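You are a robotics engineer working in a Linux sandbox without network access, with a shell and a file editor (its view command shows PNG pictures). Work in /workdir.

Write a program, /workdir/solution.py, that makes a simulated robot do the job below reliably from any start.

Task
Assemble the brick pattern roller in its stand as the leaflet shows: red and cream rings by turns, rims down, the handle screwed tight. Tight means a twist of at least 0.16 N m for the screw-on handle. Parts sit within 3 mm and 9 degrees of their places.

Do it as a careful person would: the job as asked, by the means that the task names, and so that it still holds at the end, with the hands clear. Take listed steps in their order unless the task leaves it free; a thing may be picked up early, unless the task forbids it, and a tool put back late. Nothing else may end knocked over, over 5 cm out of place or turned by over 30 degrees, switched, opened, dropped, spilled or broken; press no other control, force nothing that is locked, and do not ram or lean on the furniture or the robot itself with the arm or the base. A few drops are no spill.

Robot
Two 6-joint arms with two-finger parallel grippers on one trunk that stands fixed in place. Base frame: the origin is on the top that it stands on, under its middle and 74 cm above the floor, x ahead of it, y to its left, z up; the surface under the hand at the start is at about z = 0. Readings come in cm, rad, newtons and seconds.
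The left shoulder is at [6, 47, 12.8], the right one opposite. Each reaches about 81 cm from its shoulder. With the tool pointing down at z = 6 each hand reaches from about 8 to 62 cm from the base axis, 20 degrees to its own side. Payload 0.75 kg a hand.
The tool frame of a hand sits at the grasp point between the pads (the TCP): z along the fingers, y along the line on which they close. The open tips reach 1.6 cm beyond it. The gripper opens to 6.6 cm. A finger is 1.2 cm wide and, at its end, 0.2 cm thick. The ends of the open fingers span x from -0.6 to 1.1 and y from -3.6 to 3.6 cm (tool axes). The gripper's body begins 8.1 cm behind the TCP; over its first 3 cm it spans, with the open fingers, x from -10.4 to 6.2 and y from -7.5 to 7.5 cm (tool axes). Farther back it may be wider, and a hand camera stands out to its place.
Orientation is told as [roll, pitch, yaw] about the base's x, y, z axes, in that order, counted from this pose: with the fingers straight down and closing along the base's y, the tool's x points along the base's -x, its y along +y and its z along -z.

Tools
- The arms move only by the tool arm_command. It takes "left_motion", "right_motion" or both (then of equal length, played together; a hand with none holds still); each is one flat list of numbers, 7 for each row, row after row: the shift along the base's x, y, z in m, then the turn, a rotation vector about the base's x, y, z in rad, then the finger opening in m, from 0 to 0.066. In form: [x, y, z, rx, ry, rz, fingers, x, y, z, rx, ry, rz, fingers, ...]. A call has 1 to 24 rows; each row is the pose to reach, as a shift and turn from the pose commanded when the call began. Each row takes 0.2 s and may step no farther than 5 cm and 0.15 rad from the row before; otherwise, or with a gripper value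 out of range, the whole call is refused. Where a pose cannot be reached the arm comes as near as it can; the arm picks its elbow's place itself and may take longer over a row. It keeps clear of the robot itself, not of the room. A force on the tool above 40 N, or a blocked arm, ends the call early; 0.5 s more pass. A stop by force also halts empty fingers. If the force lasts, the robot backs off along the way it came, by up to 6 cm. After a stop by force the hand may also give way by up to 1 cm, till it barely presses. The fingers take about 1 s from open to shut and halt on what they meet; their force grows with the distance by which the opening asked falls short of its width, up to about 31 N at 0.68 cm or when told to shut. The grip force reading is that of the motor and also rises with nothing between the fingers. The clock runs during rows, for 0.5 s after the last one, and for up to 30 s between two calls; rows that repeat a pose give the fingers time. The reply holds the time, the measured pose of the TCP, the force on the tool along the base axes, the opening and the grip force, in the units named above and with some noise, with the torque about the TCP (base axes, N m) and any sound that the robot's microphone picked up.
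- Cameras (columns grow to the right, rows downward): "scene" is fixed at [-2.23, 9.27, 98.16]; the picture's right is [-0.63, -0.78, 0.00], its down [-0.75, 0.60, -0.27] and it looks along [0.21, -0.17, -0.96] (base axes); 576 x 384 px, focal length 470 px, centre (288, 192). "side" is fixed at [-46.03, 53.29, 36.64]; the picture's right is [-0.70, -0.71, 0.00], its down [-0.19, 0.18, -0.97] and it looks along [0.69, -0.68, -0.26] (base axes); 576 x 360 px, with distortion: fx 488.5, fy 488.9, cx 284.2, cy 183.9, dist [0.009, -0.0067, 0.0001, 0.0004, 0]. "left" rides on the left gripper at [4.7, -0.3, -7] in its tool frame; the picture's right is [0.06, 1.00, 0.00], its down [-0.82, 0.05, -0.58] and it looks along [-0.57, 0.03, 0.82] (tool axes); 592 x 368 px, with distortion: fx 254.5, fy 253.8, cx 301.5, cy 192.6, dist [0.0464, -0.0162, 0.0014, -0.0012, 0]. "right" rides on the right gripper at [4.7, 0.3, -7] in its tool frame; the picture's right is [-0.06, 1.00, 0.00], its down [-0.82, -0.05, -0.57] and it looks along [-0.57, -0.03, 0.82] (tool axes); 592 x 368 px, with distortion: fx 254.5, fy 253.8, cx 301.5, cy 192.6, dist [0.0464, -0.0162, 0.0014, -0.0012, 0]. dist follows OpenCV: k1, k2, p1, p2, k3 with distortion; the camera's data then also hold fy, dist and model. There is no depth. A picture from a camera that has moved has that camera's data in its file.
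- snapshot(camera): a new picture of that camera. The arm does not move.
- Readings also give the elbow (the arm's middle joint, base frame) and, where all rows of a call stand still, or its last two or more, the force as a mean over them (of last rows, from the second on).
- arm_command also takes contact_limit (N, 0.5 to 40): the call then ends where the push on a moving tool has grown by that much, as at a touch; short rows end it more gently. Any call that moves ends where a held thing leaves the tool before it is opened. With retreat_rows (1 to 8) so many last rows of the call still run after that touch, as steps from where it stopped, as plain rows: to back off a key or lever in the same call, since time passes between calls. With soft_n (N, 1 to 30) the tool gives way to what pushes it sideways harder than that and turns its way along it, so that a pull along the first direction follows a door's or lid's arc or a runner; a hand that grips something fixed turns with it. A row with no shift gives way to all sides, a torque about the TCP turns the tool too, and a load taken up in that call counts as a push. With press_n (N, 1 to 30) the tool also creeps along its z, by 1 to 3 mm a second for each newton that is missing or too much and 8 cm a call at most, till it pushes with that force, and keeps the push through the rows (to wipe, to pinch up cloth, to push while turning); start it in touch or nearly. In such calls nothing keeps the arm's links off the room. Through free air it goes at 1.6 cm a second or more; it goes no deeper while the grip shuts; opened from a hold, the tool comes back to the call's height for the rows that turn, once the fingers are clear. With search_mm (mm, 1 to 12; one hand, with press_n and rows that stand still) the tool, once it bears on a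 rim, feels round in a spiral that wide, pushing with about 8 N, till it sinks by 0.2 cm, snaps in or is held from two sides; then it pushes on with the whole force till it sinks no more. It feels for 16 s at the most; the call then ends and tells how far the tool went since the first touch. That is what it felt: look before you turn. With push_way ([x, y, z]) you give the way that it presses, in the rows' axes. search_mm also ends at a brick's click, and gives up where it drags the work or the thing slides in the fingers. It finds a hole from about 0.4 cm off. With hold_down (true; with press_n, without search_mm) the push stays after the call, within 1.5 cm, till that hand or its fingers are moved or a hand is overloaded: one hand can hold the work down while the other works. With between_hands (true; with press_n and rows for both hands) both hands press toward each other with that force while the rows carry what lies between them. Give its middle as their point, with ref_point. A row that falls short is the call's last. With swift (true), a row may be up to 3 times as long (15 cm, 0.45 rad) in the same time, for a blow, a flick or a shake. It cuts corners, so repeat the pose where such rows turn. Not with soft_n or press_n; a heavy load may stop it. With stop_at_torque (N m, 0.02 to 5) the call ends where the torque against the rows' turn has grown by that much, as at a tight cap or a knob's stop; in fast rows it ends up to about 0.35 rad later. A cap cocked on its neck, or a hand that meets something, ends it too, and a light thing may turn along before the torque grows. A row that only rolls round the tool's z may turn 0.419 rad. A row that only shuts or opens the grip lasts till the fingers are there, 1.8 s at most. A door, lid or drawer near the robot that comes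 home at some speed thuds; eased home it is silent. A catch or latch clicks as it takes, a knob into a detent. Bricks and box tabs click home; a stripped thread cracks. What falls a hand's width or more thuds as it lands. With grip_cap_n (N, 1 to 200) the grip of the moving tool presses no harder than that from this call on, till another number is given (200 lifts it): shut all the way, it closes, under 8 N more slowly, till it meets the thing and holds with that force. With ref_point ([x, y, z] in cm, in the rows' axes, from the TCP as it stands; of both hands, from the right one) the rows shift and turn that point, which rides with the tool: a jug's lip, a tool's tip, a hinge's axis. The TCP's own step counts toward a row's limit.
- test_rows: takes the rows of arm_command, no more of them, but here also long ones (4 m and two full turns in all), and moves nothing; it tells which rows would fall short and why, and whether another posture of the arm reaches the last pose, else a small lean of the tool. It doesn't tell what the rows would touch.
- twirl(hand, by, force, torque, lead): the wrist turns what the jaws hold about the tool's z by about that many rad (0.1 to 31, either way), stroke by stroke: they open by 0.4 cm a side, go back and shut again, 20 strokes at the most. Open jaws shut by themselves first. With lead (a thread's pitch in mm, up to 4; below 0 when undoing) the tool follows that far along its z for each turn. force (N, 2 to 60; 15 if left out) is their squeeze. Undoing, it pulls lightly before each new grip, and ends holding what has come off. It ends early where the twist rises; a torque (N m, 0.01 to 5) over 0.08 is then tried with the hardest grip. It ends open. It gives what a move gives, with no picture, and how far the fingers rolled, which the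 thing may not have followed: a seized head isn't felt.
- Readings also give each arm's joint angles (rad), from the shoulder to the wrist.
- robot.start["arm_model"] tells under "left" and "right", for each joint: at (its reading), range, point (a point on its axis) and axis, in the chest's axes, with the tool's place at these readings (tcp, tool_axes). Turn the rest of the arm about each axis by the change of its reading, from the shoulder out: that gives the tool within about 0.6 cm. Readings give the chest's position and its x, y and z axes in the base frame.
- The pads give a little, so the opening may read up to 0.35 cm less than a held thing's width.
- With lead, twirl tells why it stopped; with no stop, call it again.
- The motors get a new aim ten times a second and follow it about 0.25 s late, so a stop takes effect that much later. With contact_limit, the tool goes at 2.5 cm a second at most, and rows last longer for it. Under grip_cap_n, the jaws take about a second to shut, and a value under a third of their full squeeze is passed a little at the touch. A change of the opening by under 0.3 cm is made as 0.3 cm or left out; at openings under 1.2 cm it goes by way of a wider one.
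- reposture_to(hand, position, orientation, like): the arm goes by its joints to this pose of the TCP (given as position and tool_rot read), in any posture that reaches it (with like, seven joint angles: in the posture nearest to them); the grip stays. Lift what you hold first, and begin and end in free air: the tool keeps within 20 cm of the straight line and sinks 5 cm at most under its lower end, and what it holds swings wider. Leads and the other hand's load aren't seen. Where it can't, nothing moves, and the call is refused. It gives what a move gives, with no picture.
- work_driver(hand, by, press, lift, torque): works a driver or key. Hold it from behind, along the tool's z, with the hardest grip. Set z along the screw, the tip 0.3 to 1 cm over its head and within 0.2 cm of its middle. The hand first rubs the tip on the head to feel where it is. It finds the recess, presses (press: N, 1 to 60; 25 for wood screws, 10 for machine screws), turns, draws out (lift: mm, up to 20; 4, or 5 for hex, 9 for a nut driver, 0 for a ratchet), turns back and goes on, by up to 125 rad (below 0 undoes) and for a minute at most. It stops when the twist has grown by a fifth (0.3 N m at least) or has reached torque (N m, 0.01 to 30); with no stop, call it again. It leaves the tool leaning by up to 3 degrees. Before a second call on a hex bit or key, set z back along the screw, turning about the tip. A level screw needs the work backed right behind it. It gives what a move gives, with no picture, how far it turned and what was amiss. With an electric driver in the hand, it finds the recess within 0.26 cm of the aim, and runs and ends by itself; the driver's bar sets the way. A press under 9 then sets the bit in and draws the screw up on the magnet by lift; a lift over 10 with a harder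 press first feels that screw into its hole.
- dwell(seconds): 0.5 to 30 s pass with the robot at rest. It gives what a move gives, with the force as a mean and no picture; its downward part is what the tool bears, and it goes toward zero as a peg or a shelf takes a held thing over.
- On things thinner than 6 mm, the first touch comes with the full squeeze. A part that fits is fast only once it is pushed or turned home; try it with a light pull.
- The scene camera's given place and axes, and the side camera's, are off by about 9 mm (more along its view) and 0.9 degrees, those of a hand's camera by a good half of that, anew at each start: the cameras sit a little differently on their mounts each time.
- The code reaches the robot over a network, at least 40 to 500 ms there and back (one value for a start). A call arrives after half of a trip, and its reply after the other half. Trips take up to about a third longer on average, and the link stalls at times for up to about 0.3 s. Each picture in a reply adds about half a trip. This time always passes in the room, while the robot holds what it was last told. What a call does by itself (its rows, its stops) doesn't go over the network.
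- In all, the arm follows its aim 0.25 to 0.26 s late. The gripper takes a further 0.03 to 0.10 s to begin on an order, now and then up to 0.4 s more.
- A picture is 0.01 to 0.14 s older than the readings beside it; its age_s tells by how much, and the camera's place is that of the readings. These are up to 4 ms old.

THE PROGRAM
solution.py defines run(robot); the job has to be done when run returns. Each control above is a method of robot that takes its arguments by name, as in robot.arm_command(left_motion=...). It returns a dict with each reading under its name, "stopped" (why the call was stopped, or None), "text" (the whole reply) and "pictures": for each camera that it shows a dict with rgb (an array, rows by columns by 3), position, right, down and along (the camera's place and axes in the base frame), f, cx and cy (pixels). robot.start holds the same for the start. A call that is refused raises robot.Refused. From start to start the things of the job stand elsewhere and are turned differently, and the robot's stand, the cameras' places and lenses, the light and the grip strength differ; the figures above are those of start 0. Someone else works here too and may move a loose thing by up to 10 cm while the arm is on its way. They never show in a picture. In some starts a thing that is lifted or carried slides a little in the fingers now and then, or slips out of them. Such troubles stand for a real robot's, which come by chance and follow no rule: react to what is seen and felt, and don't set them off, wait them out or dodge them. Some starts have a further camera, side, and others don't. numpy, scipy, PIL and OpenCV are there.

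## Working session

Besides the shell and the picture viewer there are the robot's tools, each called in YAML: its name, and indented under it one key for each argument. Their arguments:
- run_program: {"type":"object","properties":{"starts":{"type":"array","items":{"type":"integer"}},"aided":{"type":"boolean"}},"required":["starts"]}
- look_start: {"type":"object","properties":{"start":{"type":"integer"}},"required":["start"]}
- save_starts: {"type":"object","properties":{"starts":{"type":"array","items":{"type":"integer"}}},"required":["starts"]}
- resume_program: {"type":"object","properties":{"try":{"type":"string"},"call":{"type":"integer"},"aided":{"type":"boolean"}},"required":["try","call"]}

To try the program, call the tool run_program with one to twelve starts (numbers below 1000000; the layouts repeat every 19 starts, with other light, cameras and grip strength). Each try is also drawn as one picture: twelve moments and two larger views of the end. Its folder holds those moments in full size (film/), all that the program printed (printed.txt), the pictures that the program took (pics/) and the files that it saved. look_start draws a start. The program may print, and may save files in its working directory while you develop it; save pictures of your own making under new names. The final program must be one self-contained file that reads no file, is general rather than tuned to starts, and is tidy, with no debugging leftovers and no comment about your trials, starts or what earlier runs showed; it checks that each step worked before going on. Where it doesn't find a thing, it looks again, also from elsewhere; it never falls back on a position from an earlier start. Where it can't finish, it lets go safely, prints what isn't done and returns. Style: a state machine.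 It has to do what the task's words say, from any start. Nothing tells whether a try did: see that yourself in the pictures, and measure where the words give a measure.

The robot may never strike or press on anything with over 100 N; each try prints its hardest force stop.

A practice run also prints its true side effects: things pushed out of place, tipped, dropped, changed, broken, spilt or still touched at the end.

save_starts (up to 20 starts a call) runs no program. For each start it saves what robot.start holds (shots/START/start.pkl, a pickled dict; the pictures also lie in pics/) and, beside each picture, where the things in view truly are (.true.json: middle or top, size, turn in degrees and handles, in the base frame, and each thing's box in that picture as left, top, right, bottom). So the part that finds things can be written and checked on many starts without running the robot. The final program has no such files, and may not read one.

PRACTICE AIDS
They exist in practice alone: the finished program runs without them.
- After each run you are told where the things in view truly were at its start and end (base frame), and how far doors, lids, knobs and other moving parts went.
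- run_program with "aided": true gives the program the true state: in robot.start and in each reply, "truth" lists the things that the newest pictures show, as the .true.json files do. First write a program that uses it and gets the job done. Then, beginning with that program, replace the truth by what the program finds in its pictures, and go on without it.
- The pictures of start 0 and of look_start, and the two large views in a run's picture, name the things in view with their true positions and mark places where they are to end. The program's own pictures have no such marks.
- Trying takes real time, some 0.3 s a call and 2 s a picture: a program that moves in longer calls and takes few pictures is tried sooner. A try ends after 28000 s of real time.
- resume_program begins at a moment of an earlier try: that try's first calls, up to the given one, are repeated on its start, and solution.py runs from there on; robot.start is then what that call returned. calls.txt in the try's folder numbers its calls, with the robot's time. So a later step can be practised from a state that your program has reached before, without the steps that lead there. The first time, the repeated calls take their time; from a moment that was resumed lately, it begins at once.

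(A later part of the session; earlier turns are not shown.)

```bash
cd /workdir && cat src/head.py src/geom.py src/shapes.py src/vision.py
```

```text
"""Assembles the brick pattern roller in its stand."""
import itertools
import re
from collections import namedtuple

import cv2
import numpy as np
from scipy.optimize import least_squares
from scipy.spatial.transform import Rotation

UP = np.array([0.0, 0.0, 1.0])
DOWNWARD = np.diag([-1.0, 1.0, -1.0])
QUARTER = np.pi / 2


def rot(vector):
    """Rotation matrix of a rotation vector (or a stack of them)."""
    return Rotation.from_rotvec(np.array(vector, float)).as_matrix()


def about(axis, angle):
    """Rotation (or a stack of them) about the x, y or z axis, given as 0, 1 or 2."""
    matrix, i, j = np.tile(np.eye(3), np.shape(angle) + (1, 1)), (axis + 1) % 3, (axis + 2) % 3
    matrix[..., i, i] = matrix[..., j, j] = np.cos(angle)
    matrix[..., j, i], matrix[..., i, j] = np.sin(angle), -np.sin(angle)
    return matrix


def about_y(angle):
    return about(1, angle)


def about_z(angle):
    return about(2, angle)


def combinations(*values):
    """One flat array for each list of values, which together run through all their combinations."""
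    return [v.ravel() for v in np.meshgrid(*values, indexing="ij")]


def rotvec(matrix):
    """Rotation vector of a rotation matrix."""
    return Rotation.from_matrix(matrix[..., :3, :3]).as_rotvec()


def log(*a): pass  # DEV


def frame(position=(0, 0, 0), rotation=None):
    """A 4 x 4 pose (or a stack of them) from a position (cm) and a rotation matrix."""
    pose = np.tile(np.eye(4), np.shape(position)[:-1] + (1, 1))
    pose[..., :3, 3] = position
    if rotation is not None:
        pose[..., :3, :3] = rotation[..., :3, :3]
    return pose


def upright(x, y, z, yaw):
    return frame(np.stack(np.broadcast_arrays(x, y, z, yaw)[:3], -1), about_z(yaw))


def raised(pose, height):
    return frame((0, 0, height)) @ pose


def inv(pose):
    return np.linalg.inv(pose)


def carry(pose, points):
    return np.asarray(points, float) @ np.swapaxes(pose[..., :3, :3], -1, -2) + pose[..., None, :3, 3]


def nudge(pose, step):
    """The pose, shifted by step[:3] and turned by step[3:] in its own axes."""
    return pose @ frame(step[..., :3], rot(step[..., 3:]))


def step_between(a, b):
    """The step that nudges pose a into pose b."""
    d = inv(a) @ b
    return np.concatenate([d[..., :3, 3], rotvec(d)], -1)


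def unit(vector):
    return np.asarray(vector, float) / (np.linalg.norm(vector) + 1e-12)


def skew(v):
    return np.array([[0, -v[2], v[1]], [v[2], 0, -v[0]], [-v[1], v[0], 0]])


def adjoint(pose):
    """Maps a step of a frame, placed at pose in a parent, to the same motion as a step of the parent."""
    r = pose[:3, :3]
    return np.block([[r, skew(pose[:3, 3]) @ r], [np.zeros((3, 3)), r]])


def norm(vectors):
    return np.linalg.norm(vectors, axis=-1)


def apart(a, b):
    """Distance between the origins of two poses."""
    return norm(a[..., :3, 3] - b[..., :3, 3])


def wrap(angle, period=2 * np.pi):
    return (angle + period / 2) % period - period / 2


def yaw_of(pose):
    return np.arctan2(pose[1, 0] - pose[0, 1], pose[0, 0] + pose[1, 1])


def tilt_of(pose):
    return np.arccos(np.clip(pose[2, 2], -1, 1))


def axes_from(z, x):
    """Rotation with the given z axis and an x axis as near to x as can be."""
    z = unit(z)
    y = unit(np.cross(z, x))
    return np.column_stack([np.cross(y, z), y, z])
from geom import *

SQUARE, ROUND = "square", "round"


class Shape:
    """The edges of a part that is built of square and round pieces along its z axis.

    A piece is (kind, profile); a profile runs through (half width, z) points with the material on its
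    left: outward along the bottom, up the side, inward along the top and down into a hole. A third
    number gives the weight of the edge at that point. bore is the half width of a square hole to look into.
    """

    def __init__(self, pieces, spacing=0.2, aspect=1.0, bore=0.0):
        self.pieces, self.spacing, self.rows, self.cylinders, self.solids = pieces, spacing, [], [], []
        self.stretch, self.bore = np.array([aspect, 1.0, 1.0]), bore
        for kind, profile in pieces:
            self._add_piece(kind, [(p + (1.0,))[:3] for p in profile])
        rows = np.vstack(self.rows)
        self.points, self.tangents = rows[:, :3] * self.stretch, rows[:, 3:6]
        self.normals, self.weights = (rows[:, 6:9], rows[:, 9:12]), rows[:, 12]
        self.low, self.high = self.points.min(0), self.points.max(0)

    def joined(self, other, height):
        """This shape together with another that sits at a height on the same axis."""
        return Shape(self.pieces + [(kind, [(p[0], p[1] + height) + p[2:] for p in profile]) for kind, profile in other.pieces])

    def _add_piece(self, kind, profile):
        normals = [unit((b[1] - a[1], a[0] - b[0])) for a, b in zip(profile, profile[1:])]
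        for (half, z, weight), before, after in zip(profile[1:], normals, normals[1:] + normals[-1:]):
            if half > 0 and weight > 0:
                self._add_rim(kind, half, z, before, after, weight)
        for a, b, normal in zip(profile, profile[1:], normals):
            if b[1] <= a[1]:
                continue
            self.solids.append((kind, min(a[0], b[0]) - 0.03, a[1] + 0.02, b[1] - 0.02))
            if kind == ROUND:
                self.cylinders.append((a[0], b[0], a[1], b[1]))
                continue
            for turn in (rot((0, 0, k * np.pi / 2)) for k in range(4)):
                ends = [turn @ (p[0], p[0], p[1]) for p in (a, b)]
                self._add_line(*ends, turn @ (normal[0], 0, normal[1]), turn @ (0, normal[0], normal[1]), 1.0)

    def _add_rim(self, kind, half, z, before, after, weight):
        if kind == SQUARE:
            for turn in (rot((0, 0, k * np.pi / 2)) for k in range(4)):
                self._add_line(turn @ (half, -half, z), turn @ (half, half, z),
                               turn @ (before[0], 0, before[1]), turn @ (after[0], 0, after[1]), weight)
            return
        angles = np.linspace(0, 2 * np.pi, max(12, int(2 * np.pi * half / self.spacing)), endpoint=False)
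        c, s, one = np.cos(angles), np.sin(angles), np.ones_like(angles)
        self.rows.append(np.column_stack([
            half * c, half * s, z * one, -s, c, 0 * one, before[0] * c, before[0] * s, before[1] * one,
            after[0] * c, after[0] * s, after[1] * one, weight * one]))

    def _add_line(self, a, b, first, second, weight):
        count = int(np.linalg.norm(b - a) / self.spacing)
        if count:
            share = ((np.arange(count) + 0.75) / (count + 0.5))[:, None]
            rest = np.tile(np.r_[unit(b - a), first, second, weight], (count, 1))
            self.rows.append(np.hstack([a + share * (b - a), rest]))

    def hides(self, points, eye, margin=0.0):
        """Which of the points (in the shape's frame) the shape covers, seen from eye."""
        points = points / self.stretch
        rays = eye / self.stretch - points
        rays[np.abs(rays) < 1e-9] = 1e-9
        hidden = np.zeros(len(points), bool)
        in_bore = (np.abs(points[:, :2]).max(1) < self.bore) * ((np.sign(rays) * self.bore - points) / rays)[:, :2].min(1)
        for kind, half, z0, z1 in self.solids:
            half += margin
            cuts = (np.array([[z0 - margin], [z1 + margin]]) - points[:, 2]) / rays[:, 2]
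            near, far = np.maximum(cuts.min(0), in_bore), np.minimum(cuts.max(0), 1)
            if kind == SQUARE:
                for k in (0, 1):
                    cuts = (np.array([[-half], [half]]) - points[:, k]) / rays[:, k]
                    near, far = np.maximum(near, cuts.min(0)), np.minimum(far, cuts.max(0))
            else:
                a = (rays[:, :2] ** 2).sum(1)
                middle = -(rays[:, :2] * points[:, :2]).sum(1) / a
                room = middle ** 2 - ((points[:, :2] ** 2).sum(1) - half ** 2) / a
                reach = np.sqrt(np.maximum(room, 0))
                near, far = np.maximum(near, middle - reach), np.minimum(far, middle + reach)
            hidden |= far > near + 1e-6
        return hidden

    def distance(self, points):
        """How far each point (in the shape's frame) lies outside the shape."""
        result = np.full(points.shape[:-1], np.inf)
        x, y, z = np.abs(points[..., 0]), np.abs(points[..., 1]), points[..., 2]
        for kind, half, z0, z1 in self.solids:
            gaps = [x - half * self.stretch[0], y - half] if kind == SQUARE else [np.hypot(x, y) - half]
            gaps = np.array(gaps + [np.maximum(z0 - z, z - z1)])
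            result = np.minimum(result, np.linalg.norm(np.maximum(gaps, 0), axis=0) + np.minimum(gaps.max(0), 0))
        return result

    def outline(self, eye):
        """Points, tangents and weights of the edges that show from eye (in the shape's frame)."""
        rays = eye - self.points
        rays /= np.linalg.norm(rays, axis=1)[:, None]
        facing = np.maximum(*((rays * n).sum(1) for n in self.normals)) > 0.05
        points, tangents, weights = [self.points[facing]], [self.tangents[facing]], [self.weights[facing]]
        distance, bearing = np.hypot(eye[0], eye[1]), np.arctan2(eye[1], eye[0])
        for r0, r1, z0, z1 in self.cylinders:
            count = int((z1 - z0) / self.spacing)
            if not count or distance < 1.3 * max(r0, r1):
                continue
            share = (np.arange(count) + 0.5) / count
            radius = r0 + share * (r1 - r0)
            for side in (-1, 1):
                angle = bearing + side * np.arccos(r0 / distance)
                points.append(np.column_stack([radius * np.cos(angle), radius * np.sin(angle),
                                               z0 + share * (z1 - z0)]))
                tangents.append(np.tile(UP, (count, 1)))
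                weights.append(np.ones(count))
        points, tangents, weights = np.vstack(points), np.vstack(tangents), np.concatenate(weights)
        seen = ~self.hides(points, eye)
        return points[seen], tangents[seen], weights[seen]
from shapes import *

WOOD, RED, CREAM, GREEN, BLACK, STEEL, WHITE = range(7)
CHANCE = np.random.default_rng(0)


def ramp(value, low, high):
    return np.clip((value - low) / (high - low), 0, 1)


class Picture:
    """A camera picture with its pose in the base frame and a map of how well each pixel suits each colour.

    In a search, things count in full up to near cm from the camera, and less beyond.
    """

    def __init__(self, data, near=28.0):
        self.data, self.near, rgb = data, near, data["rgb"].astype(np.float32)
        self.rgb = data["rgb"]  # DEV
        self.size = np.array(rgb.shape[1::-1])
        self.focal, self.centre = np.array([data["f"], data.get("fy", data["f"])]), np.array([data["cx"], data["cy"]])
        self.distortion = data.get("dist", np.zeros(5))
        self.pose = frame(data["position"], axes_from(data["along"], data["right"]))
        self.tone = cv2.GaussianBlur((rgb / 255) ** 0.7, (0, 0), 0.7)
        self.grain = max(0.003, np.median(np.linalg.norm(self.tone[:, 2:] - self.tone[:, :-2], axis=2)) * 0.6)
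        self.free = np.pad(np.ones(np.array(rgb.shape[:2]) - 8, np.uint8), 4)
        red, green, blue = np.moveaxis(np.log(cv2.GaussianBlur(rgb, (0, 0), 0.9) + 6), 2, 0)
        redness, warmth = red - green, red - blue
        self.redness = redness
        light = np.maximum(red, green) - np.percentile(green, 85)
        self.colours = np.stack([
            ramp(warmth, 0.4, 0.55) * ramp(redness, 0.9, 0.7) * ramp(redness, 0.0, 0.1),
            ramp(redness, 0.6, 0.9),
            ramp(light, -0.8, -0.4) * ramp(warmth, 0.65, 0.5) * ramp(warmth, 0.0, 0.1),
            ramp(green - blue, 0.08, 0.17) * ramp(redness, 0.12, 0.03) * ramp(light, -0.25, -0.55),
            ramp(light, -0.7, -1.1) * ramp(np.abs(warmth), 0.55, 0.35) * ramp(2 * green - red - blue, 0.4, 0.25),
            ramp(np.abs(warmth), 1.0, 0.4) * ramp(light, -2.0, -1.6),
            ramp(light, -0.8, -0.4) * ramp(np.abs(warmth), 0.4, 0.25) * ramp(redness, -0.1, -0.03)], -1)

    def project(self, points):
        """Pixels of points given in the camera's frame."""
        depth = np.maximum(points[..., 2], 1e-3)
        x, y = np.clip(points[..., 0] / depth, -1.7, 1.7), np.clip(points[..., 1] / depth, -1.7, 1.7)
        k1, k2, p1, p2, k3 = self.distortion
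        r = x * x + y * y
        gain = 1 + r * (k1 + r * (k2 + r * k3)) + 2 * (p1 * y + p2 * x)
        return np.stack([x * gain + p2 * r, y * gain + p1 * r], -1) * self.focal + self.centre

    def index(self, pixels):
        column, row = np.moveaxis(np.clip(pixels + 0.5, 0, self.size - 1).astype(int), -1, 0)
        return row, column

    def block(self, points, margin):
        """Leave out the pixels behind the hull of some points of the base frame."""
        hull = cv2.convexHull(self.project(carry(inv(self.pose), points)).round().astype(np.int32))
        cv2.fillConvexPoly(self.free, hull, 0)
        cv2.polylines(self.free, [hull], True, 0, 2 * margin + 1)

    def nearest_edges(self, pixels, normals, reach):
        """How far along each normal the likeliest edge lies (px), and how clear it is (0 to 1)."""
        offsets = np.arange(-reach - 1, reach + 1.01, 0.5)
        line = pixels[:, None] + offsets[None, :, None] * normals[:, None]
        beside = (normals[:, ::-1] * (-1, 1))[:, None]
        profile = sum(cv2.remap(self.tone, (line + k * beside).astype(np.float32), None, cv2.INTER_LINEAR,
                                borderMode=cv2.BORDER_REPLICATE) for k in (-1, 0, 1)) / 3
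        slope = np.linalg.norm(profile[:, 2:] - profile[:, :-2], axis=2)
        inner, offsets = slope[:, 1:-1], offsets[2:-2]
        peaks = (inner >= slope[:, :-2]) & (inner > slope[:, 2:])
        merit = peaks * inner / (inner + 4 * self.grain) * np.exp(-0.5 * (offsets / (0.6 * reach)) ** 2)
        best, rows = merit.argmax(1), np.arange(len(pixels))
        before, top, after = (slope[rows, best + k] for k in range(3))
        shift = 0.25 * (before - after) / np.minimum(before - 2 * top + after, -1e-9)
        clear = (merit[rows, best] > 0) * top ** 2 / (top ** 2 + (3 * self.grain) ** 2)
        return offsets[best] + np.clip(shift, -0.25, 0.25), clear


class Pattern:
    """A rough outline for searching: spots where a colour on the inside meets something else on the outside.

    A row holds a point, the outline's direction there, how far the outline bulges out from the point, how
    deep the colour goes in, and the colour.
    """

    def __init__(self, *rows):
        self.rows = np.vstack(rows)

    def placed(self, pose):
        return np.hstack([carry(pose, self.rows[:, :3]), self.rows[:, 3:6] @ pose[:3, :3].T, self.rows[:, 6:]])

    def score(self, pictures, poses, gap, others=()):
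        """How well (0 to 1) the pictures show the pattern at each pose, sampled gap cm to both sides of it."""
        bulge, depth, colour = self.rows[:, 6:7], self.rows[:, 7:8], self.rows[:, 8].astype(int)
        total, count = np.full(len(poses), 0.05), np.full(len(poses), 0.2)
        for picture in pictures:
            for start in range(0, len(poses), 2000):
                part = slice(start, start + 2000)
                local = inv(picture.pose) @ poses[part]
                turn = np.swapaxes(local[:, :3, :3], 1, 2)
                points = self.rows[:, :3] @ turn + local[:, None, :3, 3]
                outward = np.cross(points, self.rows[:, 3:6] @ turn)
                outward /= np.linalg.norm(outward, axis=2, keepdims=True)
                inside = picture.index(picture.project(points + outward * (bulge - np.minimum(gap, depth))))
                outside = picture.index(picture.project(points + outward * (bulge + gap)))
                seen = picture.free[inside] & picture.free[outside]
                for other, place in others:
                    to_other = inv(place) @ picture.pose
                    seen &= ~other.hides(carry(to_other, points.reshape(-1, 3)), to_other[:3, 3]).reshape(seen.shape)
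                contrast = np.where(colour == WOOD, np.maximum(picture.redness[inside] - picture.redness[outside], 0) ** 2,
                                    ((picture.tone[inside] - picture.tone[outside]) ** 2).sum(2))
                weight = (picture.near / np.maximum(picture.near, norm(local[:, :3, 3]))) ** 2
                total[part] += weight * (seen * np.sqrt(picture.colours[inside + (colour,)] * contrast / (contrast + 0.012))).mean(1)
                count[part] += weight * seen.mean(1)
        return (total / count) ** 2

    def polish(self, pictures, pose, spread, gaps, tries=300):
        """The best pose near a guess, by drawing ever closer round the best of many tries; with its score."""
        middle, scatter = np.zeros(6), np.diag(np.square(spread))
        for gap in gaps:
            steps = CHANCE.multivariate_normal(middle, scatter, tries)
            scores = self.score(pictures, nudge(pose, steps), gap)
            best = steps[np.argsort(-scores)[:max(12, tries // 25)]]
            middle, scatter = best.mean(0), np.cov(best.T) + 0.1 * scatter
        pose = nudge(pose, middle)
        return pose, self.score(pictures, pose[None], gaps[-1])[0]


def loop_rows(radius, z, bulge, depth, colour, count, way=1):
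    angle = np.linspace(0, 2 * np.pi, count, endpoint=False)
    return [(radius * c, radius * s, z, -way * s, way * c, 0, bulge, depth, colour)
            for c, s in zip(np.cos(angle), np.sin(angle))]


def line_rows(a, b, bulge, depth, colour, count):
    a, b = np.array(a, float), np.array(b, float)
    return [(*(a + (b - a) * (k + 0.5) / count), *unit(b - a), bulge, depth, colour) for k in range(count)]


def rod_rows(z0, z1, half, colour, count):
    return sum((line_rows((0, 0, a), (0, 0, b), half, 0.8 * half, colour, count) for a, b in ((z0, z1), (z1, z0))), [])


def plate_rows(half_x, half_y, z, bulge, depth, colour, count):
    corners = [(half_x, -half_y, z), (half_x, half_y, z), (-half_x, half_y, z), (-half_x, -half_y, z)]
    return sum((line_rows(corners[k - 1], corners[k], bulge, depth, colour, count) for k in range(4)), [])


def edge_terms(picture, shape, pose, reach, others):
    """For a shape's visible edges: how a step of its pose moves them (px), how far off they are, how clear
    they are and how much they count."""
    local = inv(picture.pose) @ pose
    points, tangents, weights = shape.outline(inv(local)[:3, 3])
    near = carry(local, points)
    pixels = picture.project(near)
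    seen = (picture.free[picture.index(pixels)] > 0) & (near[:, 2] > 2)
    for other, place in others:
        seen &= ~other.hides(carry(inv(place) @ pose, points), (inv(place) @ picture.pose)[:3, 3], 0.08)
    if not seen.any():
        return np.zeros((0, 9))
    points, tangents, weights, near, pixels = (a[seen] for a in (points, tangents, weights, near, pixels))
    slopes = np.stack([picture.project(near + 1e-3 * axis) - pixels for axis in local[:3, :3].T], -1) / 1e-3
    along = (slopes @ tangents[..., None])[..., 0]
    length = np.linalg.norm(along, axis=1) + 1e-9
    normals = along[:, ::-1] * (1, -1) / length[:, None]
    offsets, clear = picture.nearest_edges(pixels, normals, reach)
    pull = (normals[:, None] @ slopes)[:, 0]
    picture.drawn = pixels  # DEV
    return np.column_stack([pull, np.cross(points, pull), offsets, clear,
                            weights * np.minimum(1, length * shape.spacing / 3)])


def fit(pictures, shape, guess, spread, others=(), reaches=(6, 4, 3, 2, 2), start=None):
    """Pull a shape's edges onto those in the pictures, from a guess that is good to about spread (cm, rad).

    Gives the pose, the share of its edges that the pictures bear out, and its information matrix.
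    """
    pose, prior = guess if start is None else start, np.diag(1 / np.square(spread))
    for reach in reaches:
        terms = np.vstack([edge_terms(picture, shape, pose, reach, others) for picture in pictures])
        pull, offsets, clear, weights = terms[:, :6], terms[:, 6], terms[:, 7], terms[:, 8]
        step, back = np.zeros(6), step_between(pose, guess)
        for _ in range(4):
            trust = weights * clear / (1 + (3 * (offsets - pull @ step) / reach) ** 2)
            information = pull.T @ (pull * trust[:, None]) + prior
            step = np.linalg.solve(information, pull.T @ (trust * offsets) + prior @ back)
        pose = nudge(pose, step)
    borne = weights * clear * np.exp(-0.5 * ((offsets - pull @ step) / 0.8) ** 2)
    return pose, borne.sum() / (weights.sum() + 3), information


def best_fit(pictures, shape, guess, spread, others=(), tries=16):
    """Like fit, but from many starts round the guess and then round the best pose so far."""
    best = fit(pictures, shape, guess, spread, others)
    for k in range(tries):
        start = nudge(guess if k < tries / 2 else best[0], CHANCE.normal(size=6) * spread * (1 if k < tries / 2 else 0.5))
        found = fit(pictures, shape, guess, spread, others, (8, 5, 3, 2), start)
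        best = max(best, found, key=lambda item: item[1] - 0.004 * np.sum((step_between(guess, item[0]) / spread) ** 2))
    return fit(pictures, shape, guess, spread, others, (3, 2, 2), best[0])


def seek(pictures, shape, guess, spread, others=()):
    """Like best_fit, and if that finds little, once more and farther out."""
    near = best_fit(pictures, shape, guess, spread, others, 10)
    if near[1] > 0.55:
        return near
    far = best_fit(pictures, shape, guess, 3 * spread, others, 30)
    return far if far[1] > near[1] + 0.1 else near
```

```bash
cd /workdir && cat src/kinds.py src/world.py src/survey.py
```

```text
from vision import *


class Kind:
    """What a sort of thing looks like. Its frame has z along its axis, from its foot; sizes are in cm."""

    def __init__(self, name, height, radius, shape, *pattern):
        self.name, self.height, self.radius, self.shape, self.pattern = name, height, radius, shape, Pattern(*pattern)


def washer(name, colour, height, radius, rim):
    side = [(0, 0), (rim, 0), (rim, 0.12, 0), (radius, 0.12, 0)] if rim > radius else [(0, 0), (radius, 0)]
    shape = Shape([(ROUND, side + [(radius, height), (0, height)]),
                   (SQUARE, [(1.2, height), (0.835, height, 0.7), (0.73, height - 0.13, 0.7), (0.73, 0.14), (0.835, 0, 0)])],
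                  bore=0.8)
    return Kind(name, height, rim, shape, loop_rows(radius - height / 2, height / 2, 0.57 * height, 0.6, colour, 12),
                loop_rows(0.9, height, 0, 0.5, colour, 4, -1))


RED_RING = washer("red ring", RED, 1.1, 2.25, 2.37)
CREAM_RING = washer("cream ring", CREAM, 1.1, 2.25, 2.37)
DISC = washer("end disc", BLACK, 0.9, 2.41, 2.41)
WASHERS = (RED_RING, CREAM_RING, DISC)

SOCKET_FLOOR, SOCKET_TOP, HOLDER_FLOOR, BOARD_TOP = 1.8, 5.0, 1.0, 0.8
COLLAR_TOP, SHAFT_TOP, STUD_FOOT = 5.5, 13.5, 13.75

STAND = Kind("stand", SOCKET_TOP, 9.2, Shape([(SQUARE, [
    (0, 0), (6.44, 0, 0), (6.44, 1.2), (2.11, 1.2, 0), (2.11, SOCKET_TOP), (1.14, SOCKET_TOP),
    (1.1, SOCKET_TOP - 0.015, 0)])], 0.25),
    plate_rows(5.95, 5.95, 0.55, 0.6, 2.0, GREEN, 6))
AXLE = Kind("axle", 14.6, 1.5, Shape([
    (SQUARE, [(0, 0), (1.05, 0), (1.05, 5.0, 0)]),
    (ROUND, [(0, 5.0), (1.5, 5.0), (1.5, COLLAR_TOP), (0, COLLAR_TOP)]),
    (SQUARE, [(0, COLLAR_TOP), (0.7, COLLAR_TOP, 0), (0.7, SHAFT_TOP), (0.48, STUD_FOOT), (0, STUD_FOOT)]),
    (ROUND, [(0, STUD_FOOT), (0.38, STUD_FOOT, 0), (0.38, 14.6), (0, 14.6)])]),
    rod_rows(0.0, 5.0, 1.15, WOOD, 5), loop_rows(0.4, 0.6, 0.8, 0.8, WOOD, 4), rod_rows(5.5, 13.6, 0.8, STEEL, 4))
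HANDLE = Kind("handle", 5.5, 1.45, Shape([
    (ROUND, [(0, 0), (1.35, 0), (1.35, 1.05), (0, 1.05)]),
    (SQUARE, [(0, 1.05), (1.06, 1.05), (1.06, 5.38), (0, 5.38)])]),
    rod_rows(1.2, 5.5, 1.15, WOOD, 3), rod_rows(0.0, 1.0, 1.3, STEEL, 1), loop_rows(0.4, 5.0, 0.8, 0.8, WOOD, 4))
BOARD = Kind("board", BOARD_TOP, 16.1, Shape([(SQUARE, [(0, 0), (9.5, 0, 0.3), (9.5, BOARD_TOP), (0, BOARD_TOP)])],
                                             0.4, 26 / 19),
             plate_rows(12.6, 9.1, 0.4, 0.45, 2.5, WOOD, 8))
HOLDER = Kind("holder", 3.8, 3.3, Shape([(SQUARE, [(0, BOARD_TOP), (2.29, BOARD_TOP), (2.29, 3.8), (0, 3.8)])], 0.3),
              rod_rows(BOARD_TOP, 3.8, 2.5, WOOD, 2))
HOLDER_ON_BOARD = frame((6, -4, 0))
LEAFLET = Kind("leaflet", 0.0, 26.0, Shape([(SQUARE, [(0, -0.6), (15.2, -0.6, 0), (15.2, 0), (0, 0)])], 0.5, 21 / 15.2),
               plate_rows(21, 15.2, 0, 0, 0.7, WHITE, 10))
LEAFLET_ON_TABLE = frame((7.6, 0, 13.3), axes_from((-0.866, 0, 0.5), (0, -1, 0)))
from arm import *

MAST = Shape([(ROUND, [(0, 0), (5.5, 0), (5.5, 60), (0, 60)])], 5)
SHOULDER_BASE = Shape([(ROUND, [(0, 0), (11.5, 0), (11.5, 2), (8, 2), (8, 17), (0, 17)])], 5)
WALL_BEHIND_LEAFLET = 20.0
PARKED = np.array([0.25, -0.75, 2.0, 0.0, 1.5, 0.25])

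# A way for an arm: how much room it lacks (cm, 0 or less), whether it will do, and its postures. Where the wrist
# passes through straight, they come in two parts with a swing between them.
Way = namedtuple("Way", "margin passable before after")


class Thing:
    def __init__(self, kind, pose):
        self.kind, self.pose, self.shape = kind, pose, kind.shape


def peaks(poses, scores, count, distance):
    """The best few poses that lie a distance apart from each other."""
    scores, found = scores.copy(), []
    while len(found) < count and len(scores) and scores.max() > 0.1:
        found.append(poses[scores.argmax()])
        scores[apart(poses, found[-1]) < distance] = 0
    return found


def places(region, step, heights, yaws):
    """Upright poses all over a region (x from, x to, y from, y to)."""
    return upright(*combinations(np.arange(*region[:2], step), np.arange(*region[2:], step), heights, yaws))


class World:
    """What is known of the things on the table, and how much room they leave for the arms."""

    def __init__(self, arms):
        self.arms, self.things = arms, []

    def all(self, *kinds):
        return [thing for thing in self.things if thing.kind in kinds]

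    def one(self, kind):
        return next(iter(self.all(kind)), None)

    def screens(self, but):
        """The shapes and poses of the other things near one, which may hide it."""
        return [(t.shape, t.pose) for t in self.things
                if t is not but and t.kind is not BOARD and apart(t.pose, but.pose) < 14 + t.kind.radius]

    def ground(self, points):
        """Height of the flat surface (table, board or the stand's plate) under points."""
        height = np.zeros(points.shape[:-1])
        for thing in self.all(BOARD, STAND):
            top = thing.shape.solids[0][3] + 0.02
            local = carry(inv(thing.pose), points.reshape(-1, 3)) * (1, 1, 0) + (0, 0, top / 2)
            height[(thing.shape.distance(local) < 0).reshape(height.shape)] = top
        return height

    def distance(self, points, ignore=()):
        """How far points are from the table, the wall, the robot's fixed parts and the things."""
        flat = points.reshape(-1, 3)
        result = flat[:, 2].copy()
        solids = [(t.shape, t.pose) for t in self.things if t not in ignore] + [(MAST, np.eye(4))]
        solids += [(SHOULDER_BASE, frame(arm.chain.shoulder * (1, 1, 0))) for arm in self.arms]
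        for shape, pose in solids:
            local = carry(inv(pose), flat)
            near = np.all((local > shape.low - 7) & (local < shape.high + 7), axis=1)
            result[near] = np.minimum(result[near], shape.distance(local[near]))
        for leaflet in self.all(LEAFLET):
            depth = carry(LEAFLET_ON_TABLE @ inv(leaflet.pose), flat)[:, 0]
            result = np.minimum(result, WALL_BEHIND_LEAFLET - depth)
        return result.reshape(points.shape[:-1])

    def gaps(self, arm, postures, opening, ignore=(), other=None, floor=0.0):
        """The room round each of an arm's spheres. other: postures of the other arm, if not its present one."""
        middles, radii = arm.spheres(postures, opening)
        room = np.minimum(self.distance(middles, ignore + (arm.load,)), middles[..., 2] - floor)
        elbow = arm.chain.links(postures)[0]
        for share in (0.3, 0.55):
            upper = arm.chain.shoulder + share * (elbow - arm.chain.shoulder)
            room[..., :-3] = np.minimum(room, norm(middles - upper[..., None, :]) - 6)[..., :-3]
        mate = self.mate(arm)
        for posture in [mate.posture] if other is None else other:
            for middle, radius in zip(*mate.spheres(posture, OPEN)):
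                if radius > 0.5:
                    room = np.minimum(room, norm(middles - middle) - radius - 1.5)
        return room - radii

    def mate(self, arm):
        return self.arms[1 - self.arms.index(arm)]

    def rate(self, arm, poses, opening, **surroundings):
        """For tool poses: both postures that reach each, and what speaks against them (inf: won't do)."""
        postures, reach = arm.chain.solve(poses)
        slack, bend = arm.chain.slack(postures - arm.offsets), np.abs(postures[..., 4])
        able = (slack > 0) & (reach > 0.7) & (bend > 0.2)
        cost = np.where(able, ramp(slack, 0.15, 0) + 2 * (ramp(slack, 0.04, 0) + ramp(reach, 3, 0.7) + ramp(bend, 0.6, 0.2))
                        + 0.3 * np.abs(postures[..., 3]) + 0.1 * np.abs(postures[..., 5]), np.inf)
        for posture in arm.shunned:
            cost += ramp(np.abs(postures - posture).max(-1), 0.45, 0.15)
        if able.any():
            gaps = self.gaps(arm, postures[able], opening, **surroundings)
            cost[able] += np.where(gaps.min(-1) > 0, (ramp(gaps, 1.5, 0) ** 2).sum(-1), np.inf)
        return postures, cost

    def viewpoint(self, arm, target, wish, round_by=0.0, **surroundings):
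        """A posture in which the arm's camera looks at a point, near to a wish for the hand's lean sideways,
        lean forward, roll (rad) and distance (cm). round_by takes the hand round the point, away from the trunk.
        None if there is no such posture."""
        change = np.array(combinations((-0.5, -0.25, 0, 0.25, 0.5), (-0.4, -0.2, 0, 0.2, 0.4, 0.6),
                                       (-1.0, -0.5, 0, 0.5, 1.0), (-3, 0, 4, 8, 14)))
        side, lean, roll, distance = change + np.array(wish)[:, None]
        heading = np.arctan2(*(target - arm.chain.shoulder)[1::-1]) - round_by * np.sign(arm.chain.shoulder[1])
        axes = about_z(heading) @ about(0, side) @ about_y(-lean) @ about_z(roll) @ DOWNWARD
        sight = arm.mount[:3, 3] + distance[:, None] * (arm.mount[:3, :3] @ unit((0, -0.22, 1)))
        postures, cost = self.rate(arm, frame(target - (axes @ sight[..., None])[..., 0], axes), OPEN, **surroundings)
        cost = cost[0] + ((change.T / (0.25, 0.25, 0.5, 5)) ** 2).sum(1)
        return postures[0, cost.argmin()] if np.isfinite(cost.min()) else None

    def way(self, arm, start, goal, floor):
        """The lowest way between two postures that is clear, or else the least cramped one."""
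        best = None
        for height in (0, 8, 12, 16, 20, 25, 30, 36):
            ends = []
            for end in (start, goal):
                tool = arm.chain.tool(end)
                ends.append([end] + (arm.line(raised(tool, height - tool[2, 3]), end) if height > tool[2, 3] + 1 else []))
            over = np.linspace(ends[0][-1], ends[1][-1], 30)
            path = np.vstack([ends[0], over, ends[1][::-1]])
            room, slack = self.room(arm, path, floor), arm.chain.slack(path - arm.offsets)
            margin = (room - np.minimum(2.5, np.minimum(room[0], room[-1]) - 0.2)).min()
            margin = min(margin, 30 * (slack.min() - min(0, slack[0], slack[-1]) + 0.02), 0)
            if best is None or margin > best.margin + 0.05:
                before, after, bend = ends[0][1:], ends[1][::-1], np.abs(over[:, 4])
                if bend.min() < 0.18:
                    first, last = over[bend < 0.35][[0, -1]]
                    before, after = before + [first], [last] + after
                else:
                    before, after = before + after, []
                best = Way(margin, margin == 0 or room.min() > -0.3, before, after)
            if margin == 0:
                break
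        log('travel', arm.side, 'height', height, 'margin %.2f' % best.margin, best.passable, goal)  # DEV
        return best

    def travel(self, arm, goal, floor=0.0):
        """Take the arm, with what it holds, to a posture: directly or, if that is cramped, by way of its parking place."""
        legs = [self.way(arm, arm.posture, goal, floor)]
        if legs[0].margin < -0.5:
            detour = [self.way(arm, arm.posture, PARKED, floor), self.way(arm, PARKED, goal, floor)]
            legs = detour if min(leg.margin for leg in detour) > legs[0].margin + 0.5 else legs
        done = all(leg.passable for leg in legs)
        for leg in legs:
            done = done and arm.follow(leg.before) and (not leg.after or arm.swing(leg.after[0]) and arm.follow(leg.after[1:]))
            arm.leads = LEADS.copy()
        arm.shunned += [goal] * (not done)
        return done

    def room(self, arm, postures, floor):
        """The room round each sphere of an arm and of its load."""
        room = self.gaps(arm, postures, arm.width, floor=floor)
        if arm.load is None:
            return room
        kind = arm.load.kind
        core = np.outer(np.linspace(0, kind.height, 8), UP)
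        return np.hstack([room, self.distance(carry(arm.chain.tool(postures) @ arm.hold, core), (arm.load,)) - kind.radius])
from world import *

WORK_AREA = (2, 56, -46, 46)
LOOKING_FLOOR = 16.5
FLAT = (1.0, 1.0, 0.3, 0.02, 0.02, 0.15)


class Calibration:
    """Finds the arms' joint offsets and camera mounts from pictures of the fingers, the boards and the stand."""

    def __init__(self, world):
        self.arms, self.marks, self.sightings = world.arms, world.all(BOARD, STAND), []
        self.mounts, self.places = [arm.mount for arm in self.arms], np.array([t.pose for t in self.marks])
        arm_spread = [0.03, 0.015, 0.015, 0.07, 0.04, 0.07, 0.5, 0.5, 0.7, 0.012, 0.012, 0.012]
        self.spread = np.array(2 * arm_spread + len(self.marks) * [3, 3, 0.08, 0.002, 0.002, 0.1])
        self.values = np.zeros(len(self.spread))

    def run(self, views):
        """Calibrate from views (arm, joint readings, picture), whose pictures get their true poses. False if
        they show too little."""
        for arm in self.arms:
            if not self.find_fingers(arm, [picture for owner, _, picture in views if owner is arm]):
                return False
        self.solve()
        for view in views:
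            self.sight(*view, roughly=True)
            self.solve()
        for _ in range(2):
            del self.sightings[len(self.arms):]
            seen = [self.sight(*view) for view in views]
            self.solve()
        for arm, reading, picture in views:
            picture.pose = arm.chain.tool(reading + arm.offsets) @ arm.mount
        log('calibration', seen, np.round(self.errors, 1), self.values)  # DEV
        return all(sum(count for count, view in zip(seen, views) if view[0] is arm) >= 6 for arm in self.arms)

    def note(self, arm, reading, mark, seen, information, play):
        """Keep the pose of a mark (-1: the fingers) as the camera saw it; play is the camera's own (cm, rad)."""
        to_mark = adjoint(inv(seen))
        scatter = np.linalg.inv(information) + to_mark @ np.diag(np.repeat(play, 3) ** 2) @ to_mark.T
        self.sightings.append((self.arms.index(arm), reading, mark, seen, np.linalg.cholesky(np.linalg.inv(scatter)).T))

    def find_fingers(self, arm, pictures):
        """The fingers are what stays dark in all of a camera's pictures."""
        if len(pictures) < 4:
            return False
        light = np.median([picture.tone.mean(2) for picture in pictures], 0)
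        grey = 255 * ramp(light / np.median(light[:len(light) // 3]), 0.55, 0.85)
        silhouette, fingers = Picture(dict(pictures[0].data, rgb=np.dstack(3 * [grey]))), Fingers(arm.width)
        for picture in pictures + [silhouette]:
            picture.pose = arm.mount
        found = []
        for _ in range(4):
            guess = fingers.pattern.polish([silhouette], np.eye(4), (0.6, 0.6, 0.9, 0.003, 0.003, 0.003),
                                           (0.5, 0.4, 0.3, 0.2, 0.15, 0.12), 600)[0]
            found.append(fit([silhouette], fingers, guess, (0.3, 0.3, 0.3, 0.02, 0.02, 0.02)))
        tool, support, information = fit(pictures, fingers, max(found, key=lambda item: item[1])[0],
                                         (0.5, 0.5, 0.5, 0.05, 0.05, 0.05), reaches=(3, 2, 2))
        log('fingers', arm.side, [round(f[1], 2) for f in found], round(support, 2), tool[:3, 3])  # DEV
        self.note(arm, arm.reading, -1, inv(arm.mount) @ tool, information, (0.01, 0.002))
        for picture in pictures:
            for hull in fingers.hulls():
                picture.block(carry(tool, hull), 3)
        return support > 0.55

    def sight(self, arm, reading, picture, roughly=False):
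        """Note the marks that a picture shows, and tell how many they are."""
        picture.pose, before = arm.chain.tool(reading + arm.offsets) @ arm.mount, len(self.sightings)
        spread = np.repeat((0.4, 0.012), 3)
        if roughly:
            align(picture, self.marks, (1.2, 1.2, 1.0, 0.05, 0.05, 0.06))
        for index, mark in enumerate(self.marks):
            pose, support, information = fit([picture], mark.shape, mark.pose, spread, reaches=(8, 6, 4, 3, 2, 2))
            if support > 0.45:
                self.note(arm, reading, index, inv(picture.pose) @ pose, information - np.diag(0.98 / spread ** 2), (0.1, 0.003))
        return len(self.sightings) - before

    def solve(self):
        sides, readings, marks, seen, weights = (np.array(column) for column in zip(*self.sightings))

        def misfits(values):
            tools, mounts = np.zeros_like(seen), np.zeros_like(seen)
            for k, arm in enumerate(self.arms):
                own = values[12 * k:12 * k + 12]
                tools[sides == k] = arm.chain.tool(readings[sides == k] + own[:6])
                mounts[sides == k] = nudge(self.mounts[k], own[6:])
            poses = np.where((marks < 0)[:, None, None], tools, nudge(self.places, values[24:].reshape(-1, 6))[marks])
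            errors = (weights @ step_between(seen, inv(tools @ mounts) @ poses)[..., None])[..., 0]
            size = (errors ** 2).sum(1, keepdims=True) / 16 + 1e-9
            return np.r_[(errors * np.sqrt(np.log1p(size) / size)).ravel(), values / self.spread]

        result = least_squares(misfits, self.values, x_scale=self.spread, ftol=1e-4, max_nfev=30)
        self.values = result.x
        self.errors = norm(result.fun[:-len(self.values)].reshape(-1, 6))  # DEV
        for k, arm in enumerate(self.arms):
            arm.offsets, arm.mount = self.values[12 * k:12 * k + 6], nudge(self.mounts[k], self.values[12 * k + 6:12 * k + 12])
        for mark, pose in zip(self.marks, nudge(self.places, self.values[24:].reshape(-1, 6))):
            mark.pose = pose


def align(picture, marks, spread):
    """Correct a picture's pose so that the marks lie where it shows them."""
    pattern = Pattern(*[mark.kind.pattern.placed(inv(picture.pose) @ mark.pose) for mark in marks])
    tries = [pattern.polish([picture], picture.pose, spread, (2.5, 2, 1.5, 1.1, 0.8, 0.6, 0.4, 0.3), 500) for _ in range(2)]
    moved = max(tries, key=lambda found: found[1])[0]
    picture.pose = picture.pose @ inv(moved) @ picture.pose


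def lying(heading, tilt=QUARTER + 0.09, height=1.75):
    """The pose of the axle or the handle when it lies or leans, with the middle of its wood over the origin."""
    return frame(height * UP, about_z(heading) @ about_y(tilt)) @ frame(-2.5 * UP)


def nearest(pictures, thing, count=4):
    """The few pictures that show a thing best; none in which it is far off or mostly hidden."""
    points = carry(thing.pose, thing.shape.points[::5])
    shown = [p.free[p.index(p.project(carry(inv(p.pose), points)))].mean() / apart(p.pose, thing.pose) for p in pictures]
    return [pictures[k] for k in np.argsort(shown)[::-1][:count] if shown[k] > 0.018]


class Survey:
    """Finds the things in pictures."""

    def __init__(self, world):
        self.world = world

    def search(self, pictures, kind, poses, gap, count, spread, others=()):
        """The likeliest poses of a kind among many, refined, as (merit, pose), best first."""
        found = []
        for pose in peaks(poses, kind.pattern.score(pictures, poses, gap), count, max(2.5, 0.5 * kind.radius)):
            pose, score = kind.pattern.polish(pictures, pose, spread, gap * np.array([1, 0.7, 0.5, 0.4]), 150)
            found.append((score, pose))
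        return sorted(found, key=lambda item: -item[0])

    def plates(self, pictures, kind, count, taken=()):
        """Up to count boards or stands that the pictures show, apart from some things already taken."""
        step, yaws = (2.0, np.arange(18) * 0.175) if kind is BOARD else (1.5, np.arange(6) * 0.262)
        found, things = [], []
        for score, pose in self.search(pictures, kind, places(WORK_AREA, step, [0], yaws), 0.8 * step, 5, (1, 1, 0, 0, 0, 0.1)):
            pose, support, _ = fit(pictures, kind.shape, pose, (1, 1, 0.01, 0.001, 0.001, 0.1))
            found.append((score + support, pose))
        log(kind.name, [(round(m, 2), p[:2, 3]) for m, p in found])  # DEV
        for merit, pose in sorted(found, key=lambda item: -item[0]):
            if merit > 0.6 and all(apart(pose, t.pose) > 12 for t in things + list(taken)):
                things.append(Thing(kind, pose))
        return things[:count]

    def furniture(self, pictures):
        """Start the world anew with both boards, the stand and the leaflet. False if one is missing."""
        boards = self.plates(pictures, BOARD, 2)
        things = boards + self.plates(pictures, STAND, 1, boards)
        if len(things) < 3:
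            return False
        self.world.things = things + self.world.all(LEAFLET)
        return self.leaflet(pictures)

    def leaflet(self, pictures):
        beyond = max(t.pose[0, 3] for t in self.world.all(BOARD)) + 8
        poses = places((beyond, beyond + 30, -35, 35), 1.0, [0], np.arange(-5, 6) * 0.05) @ LEAFLET_ON_TABLE
        found = []
        for score, pose in self.search(pictures, LEAFLET, poses, 1.1, 4, (0.7, 0.5, 0.3, 0.01, 0.02, 0.01)):
            pose, support, _ = fit(pictures, LEAFLET.shape, pose, (1, 0.5, 0.5, 0.02, 0.03, 0.02))
            found.append((score + support + LEAFLET.pattern.score(pictures, pose[None], 3.0)[0], pose))
        log('leaflet', [(round(m, 2), p[:3, 3]) for m, p in found])  # DEV
        if found:
            self.world.things = [t for t in self.world.things if t.kind is not LEAFLET]
            self.world.things.append(Thing(LEAFLET, max(found, key=lambda item: item[0])[1]))
        return bool(found)

    def holder(self, pictures):
        """Find the block that is fixed on one of the boards."""
        poses = [board.pose @ upright(0, 0, 0, turn) @ HOLDER_ON_BOARD for board in self.world.all(BOARD) for turn in (0, np.pi)]
        fits = [fit(pictures, HOLDER.shape, pose, (0.2, 0.2, 0.1, 0.005, 0.005, 0.02)) for pose in poses]
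        log('holder', [round(f[1], 2) for f in fits])  # DEV
        self.world.things = [t for t in self.world.things if t.kind is not HOLDER]
        self.world.things.append(Thing(HOLDER, max(fits, key=lambda found: found[1])[0]))

    def resting(self, kind):
        """The poses in which a loose part may be at rest, one array for each way of resting."""
        spots = places(WORK_AREA, 0.8, [0], [0])
        spots[:, 2, 3] = self.world.ground(spots[:, :3, 3])
        if kind in WASHERS:
            return [spots]
        ways = [[lying(heading) for heading in np.arange(32) * np.pi / 16]]
        if kind is AXLE:
            ways.append([lying(heading, tilt, 2.5) for tilt in (0.55, 0.7, 0.85, 1.0) for heading in np.arange(-3, 4) * 0.15])
        return [spots] + [np.vstack([spots @ pose for pose in way]) for way in ways]

    def refine(self, pictures, thing, spread, tries=8):
        """Fit a part, whatever its turn about its axis. Gives how well the pictures bear it out (0 to 2)."""
        others = self.world.screens(thing)
        pose = best_fit(pictures, thing.shape, thing.pose, np.r_[spread, 0.3], others, tries)[0]
        turned = [fit(pictures, thing.shape, pose @ upright(0, 0, 0, turn), (0.1, 0.1, 0.1, 0.02, 0.02, 0.2), others, (3, 2, 2))
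                  for turn in np.arange(-3, 3) * QUARTER / 6]
        pose = max(turned, key=lambda found: found[1])[0]
        turn = upright(0, 0, 0, yaw_of(inv(thing.pose) @ pose))
        thing.pose, support, _ = fit(pictures, thing.shape, thing.pose @ turn, np.r_[np.full(3, max(spread[:3])), spread[3:], 0.5],
                                     others, (3, 2, 2), pose)
        thing.support = support  # DEV
        return 1.5 * support + 0.5 * thing.kind.pattern.score(pictures, thing.pose[None], 0.35, others)[0]

    def confirm(self, picture, thing):
        """Fit a part in a near picture, where it is thought to be or else round there. Gives the merit."""
        guess, found = thing.pose, []
        for spread, tries in (((0.3, 0.3, 0.3, 0.04, 0.04), 8), ((0.7, 0.7, 0.5, 0.08, 0.08), 36)):
            thing.pose = guess
            found.append((self.refine([picture], thing, spread, tries), thing.pose))
            if found[-1][0] > 1.25:
                break
        merit, thing.pose = max(found, key=lambda item: item[0])
        return merit

    def guesses(self, pictures, kind, count):
        """Rough poses in which the pictures may show parts of a kind."""
        poses = [holder.pose @ frame(HOLDER_FLOOR * UP) for holder in self.world.all(HOLDER) if kind is AXLE]
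        for way in self.resting(kind):
            inner = carry(way, [(1.5, 0, kind.height) if kind in WASHERS else (0, 0, 3.0)])[:, 0]
            suits, seen = np.sum([(p.free[at] * p.colours[at + (int(kind.pattern.rows[0, 8]),)], p.free[at])
                                  for p in pictures for at in [p.index(p.project(carry(inv(p.pose), inner)))]], 0)
            way = way[suits > 0.35 * seen]
            way = way[self.world.distance(carry(way, [(0, 0, kind.height / 2 + 0.3)]), tuple(self.world.all(BOARD)))[:, 0] > 0]
            poses += [pose for _, pose in self.search(pictures, kind, way, 0.7, count, (0.4, 0.4, 0.4, 0.08, 0.08, 0))]
        return poses

    def candidates(self, pictures, kind, count):
        """Likely parts of a kind, each with its merit."""
        things = [Thing(kind, pose) for pose in self.guesses(pictures, kind, count + 3)]
        spread, tries = ((0.3, 0.3, 0.3, 0.12, 0.12), 6) if kind in WASHERS else ((0.5, 0.5, 1.0, 0.12, 0.12), 14)
        return [(self.refine(best, thing, spread, tries), thing) for thing in things for best in [nearest(pictures, thing)] if best]

    def parts(self, pictures, kinds):
        """Add to the world the parts of the listed kinds that the pictures show. Gives the missing kinds."""
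        found = sum((self.candidates(pictures, kind, kinds.count(kind)) for kind in dict.fromkeys(kinds)), [])
        missing, taken = list(kinds), []
        for merit, thing in sorted(found, key=lambda item: -item[0] - 0.2 * (item[1].kind is AXLE)):
            core = carry(thing.pose, np.outer(np.linspace(0.2, 0.8, 5) * thing.kind.height, UP))
            ok = 0  # DEV
            if thing.kind in missing and merit > 0.85 and all(t.shape.distance(carry(inv(t.pose), core)).min() > 0.3 for t in taken):
                missing.remove(thing.kind)
                taken.append(thing)
                ok = 1  # DEV
            if merit > 0.8: log('  part', '*' * ok, thing.kind.name, '%.2f %.2f' % (merit, thing.support), np.round(thing.pose[:3, 3], 1), round(np.degrees(tilt_of(thing.pose))))  # DEV
        self.world.things += taken
        return missing
```

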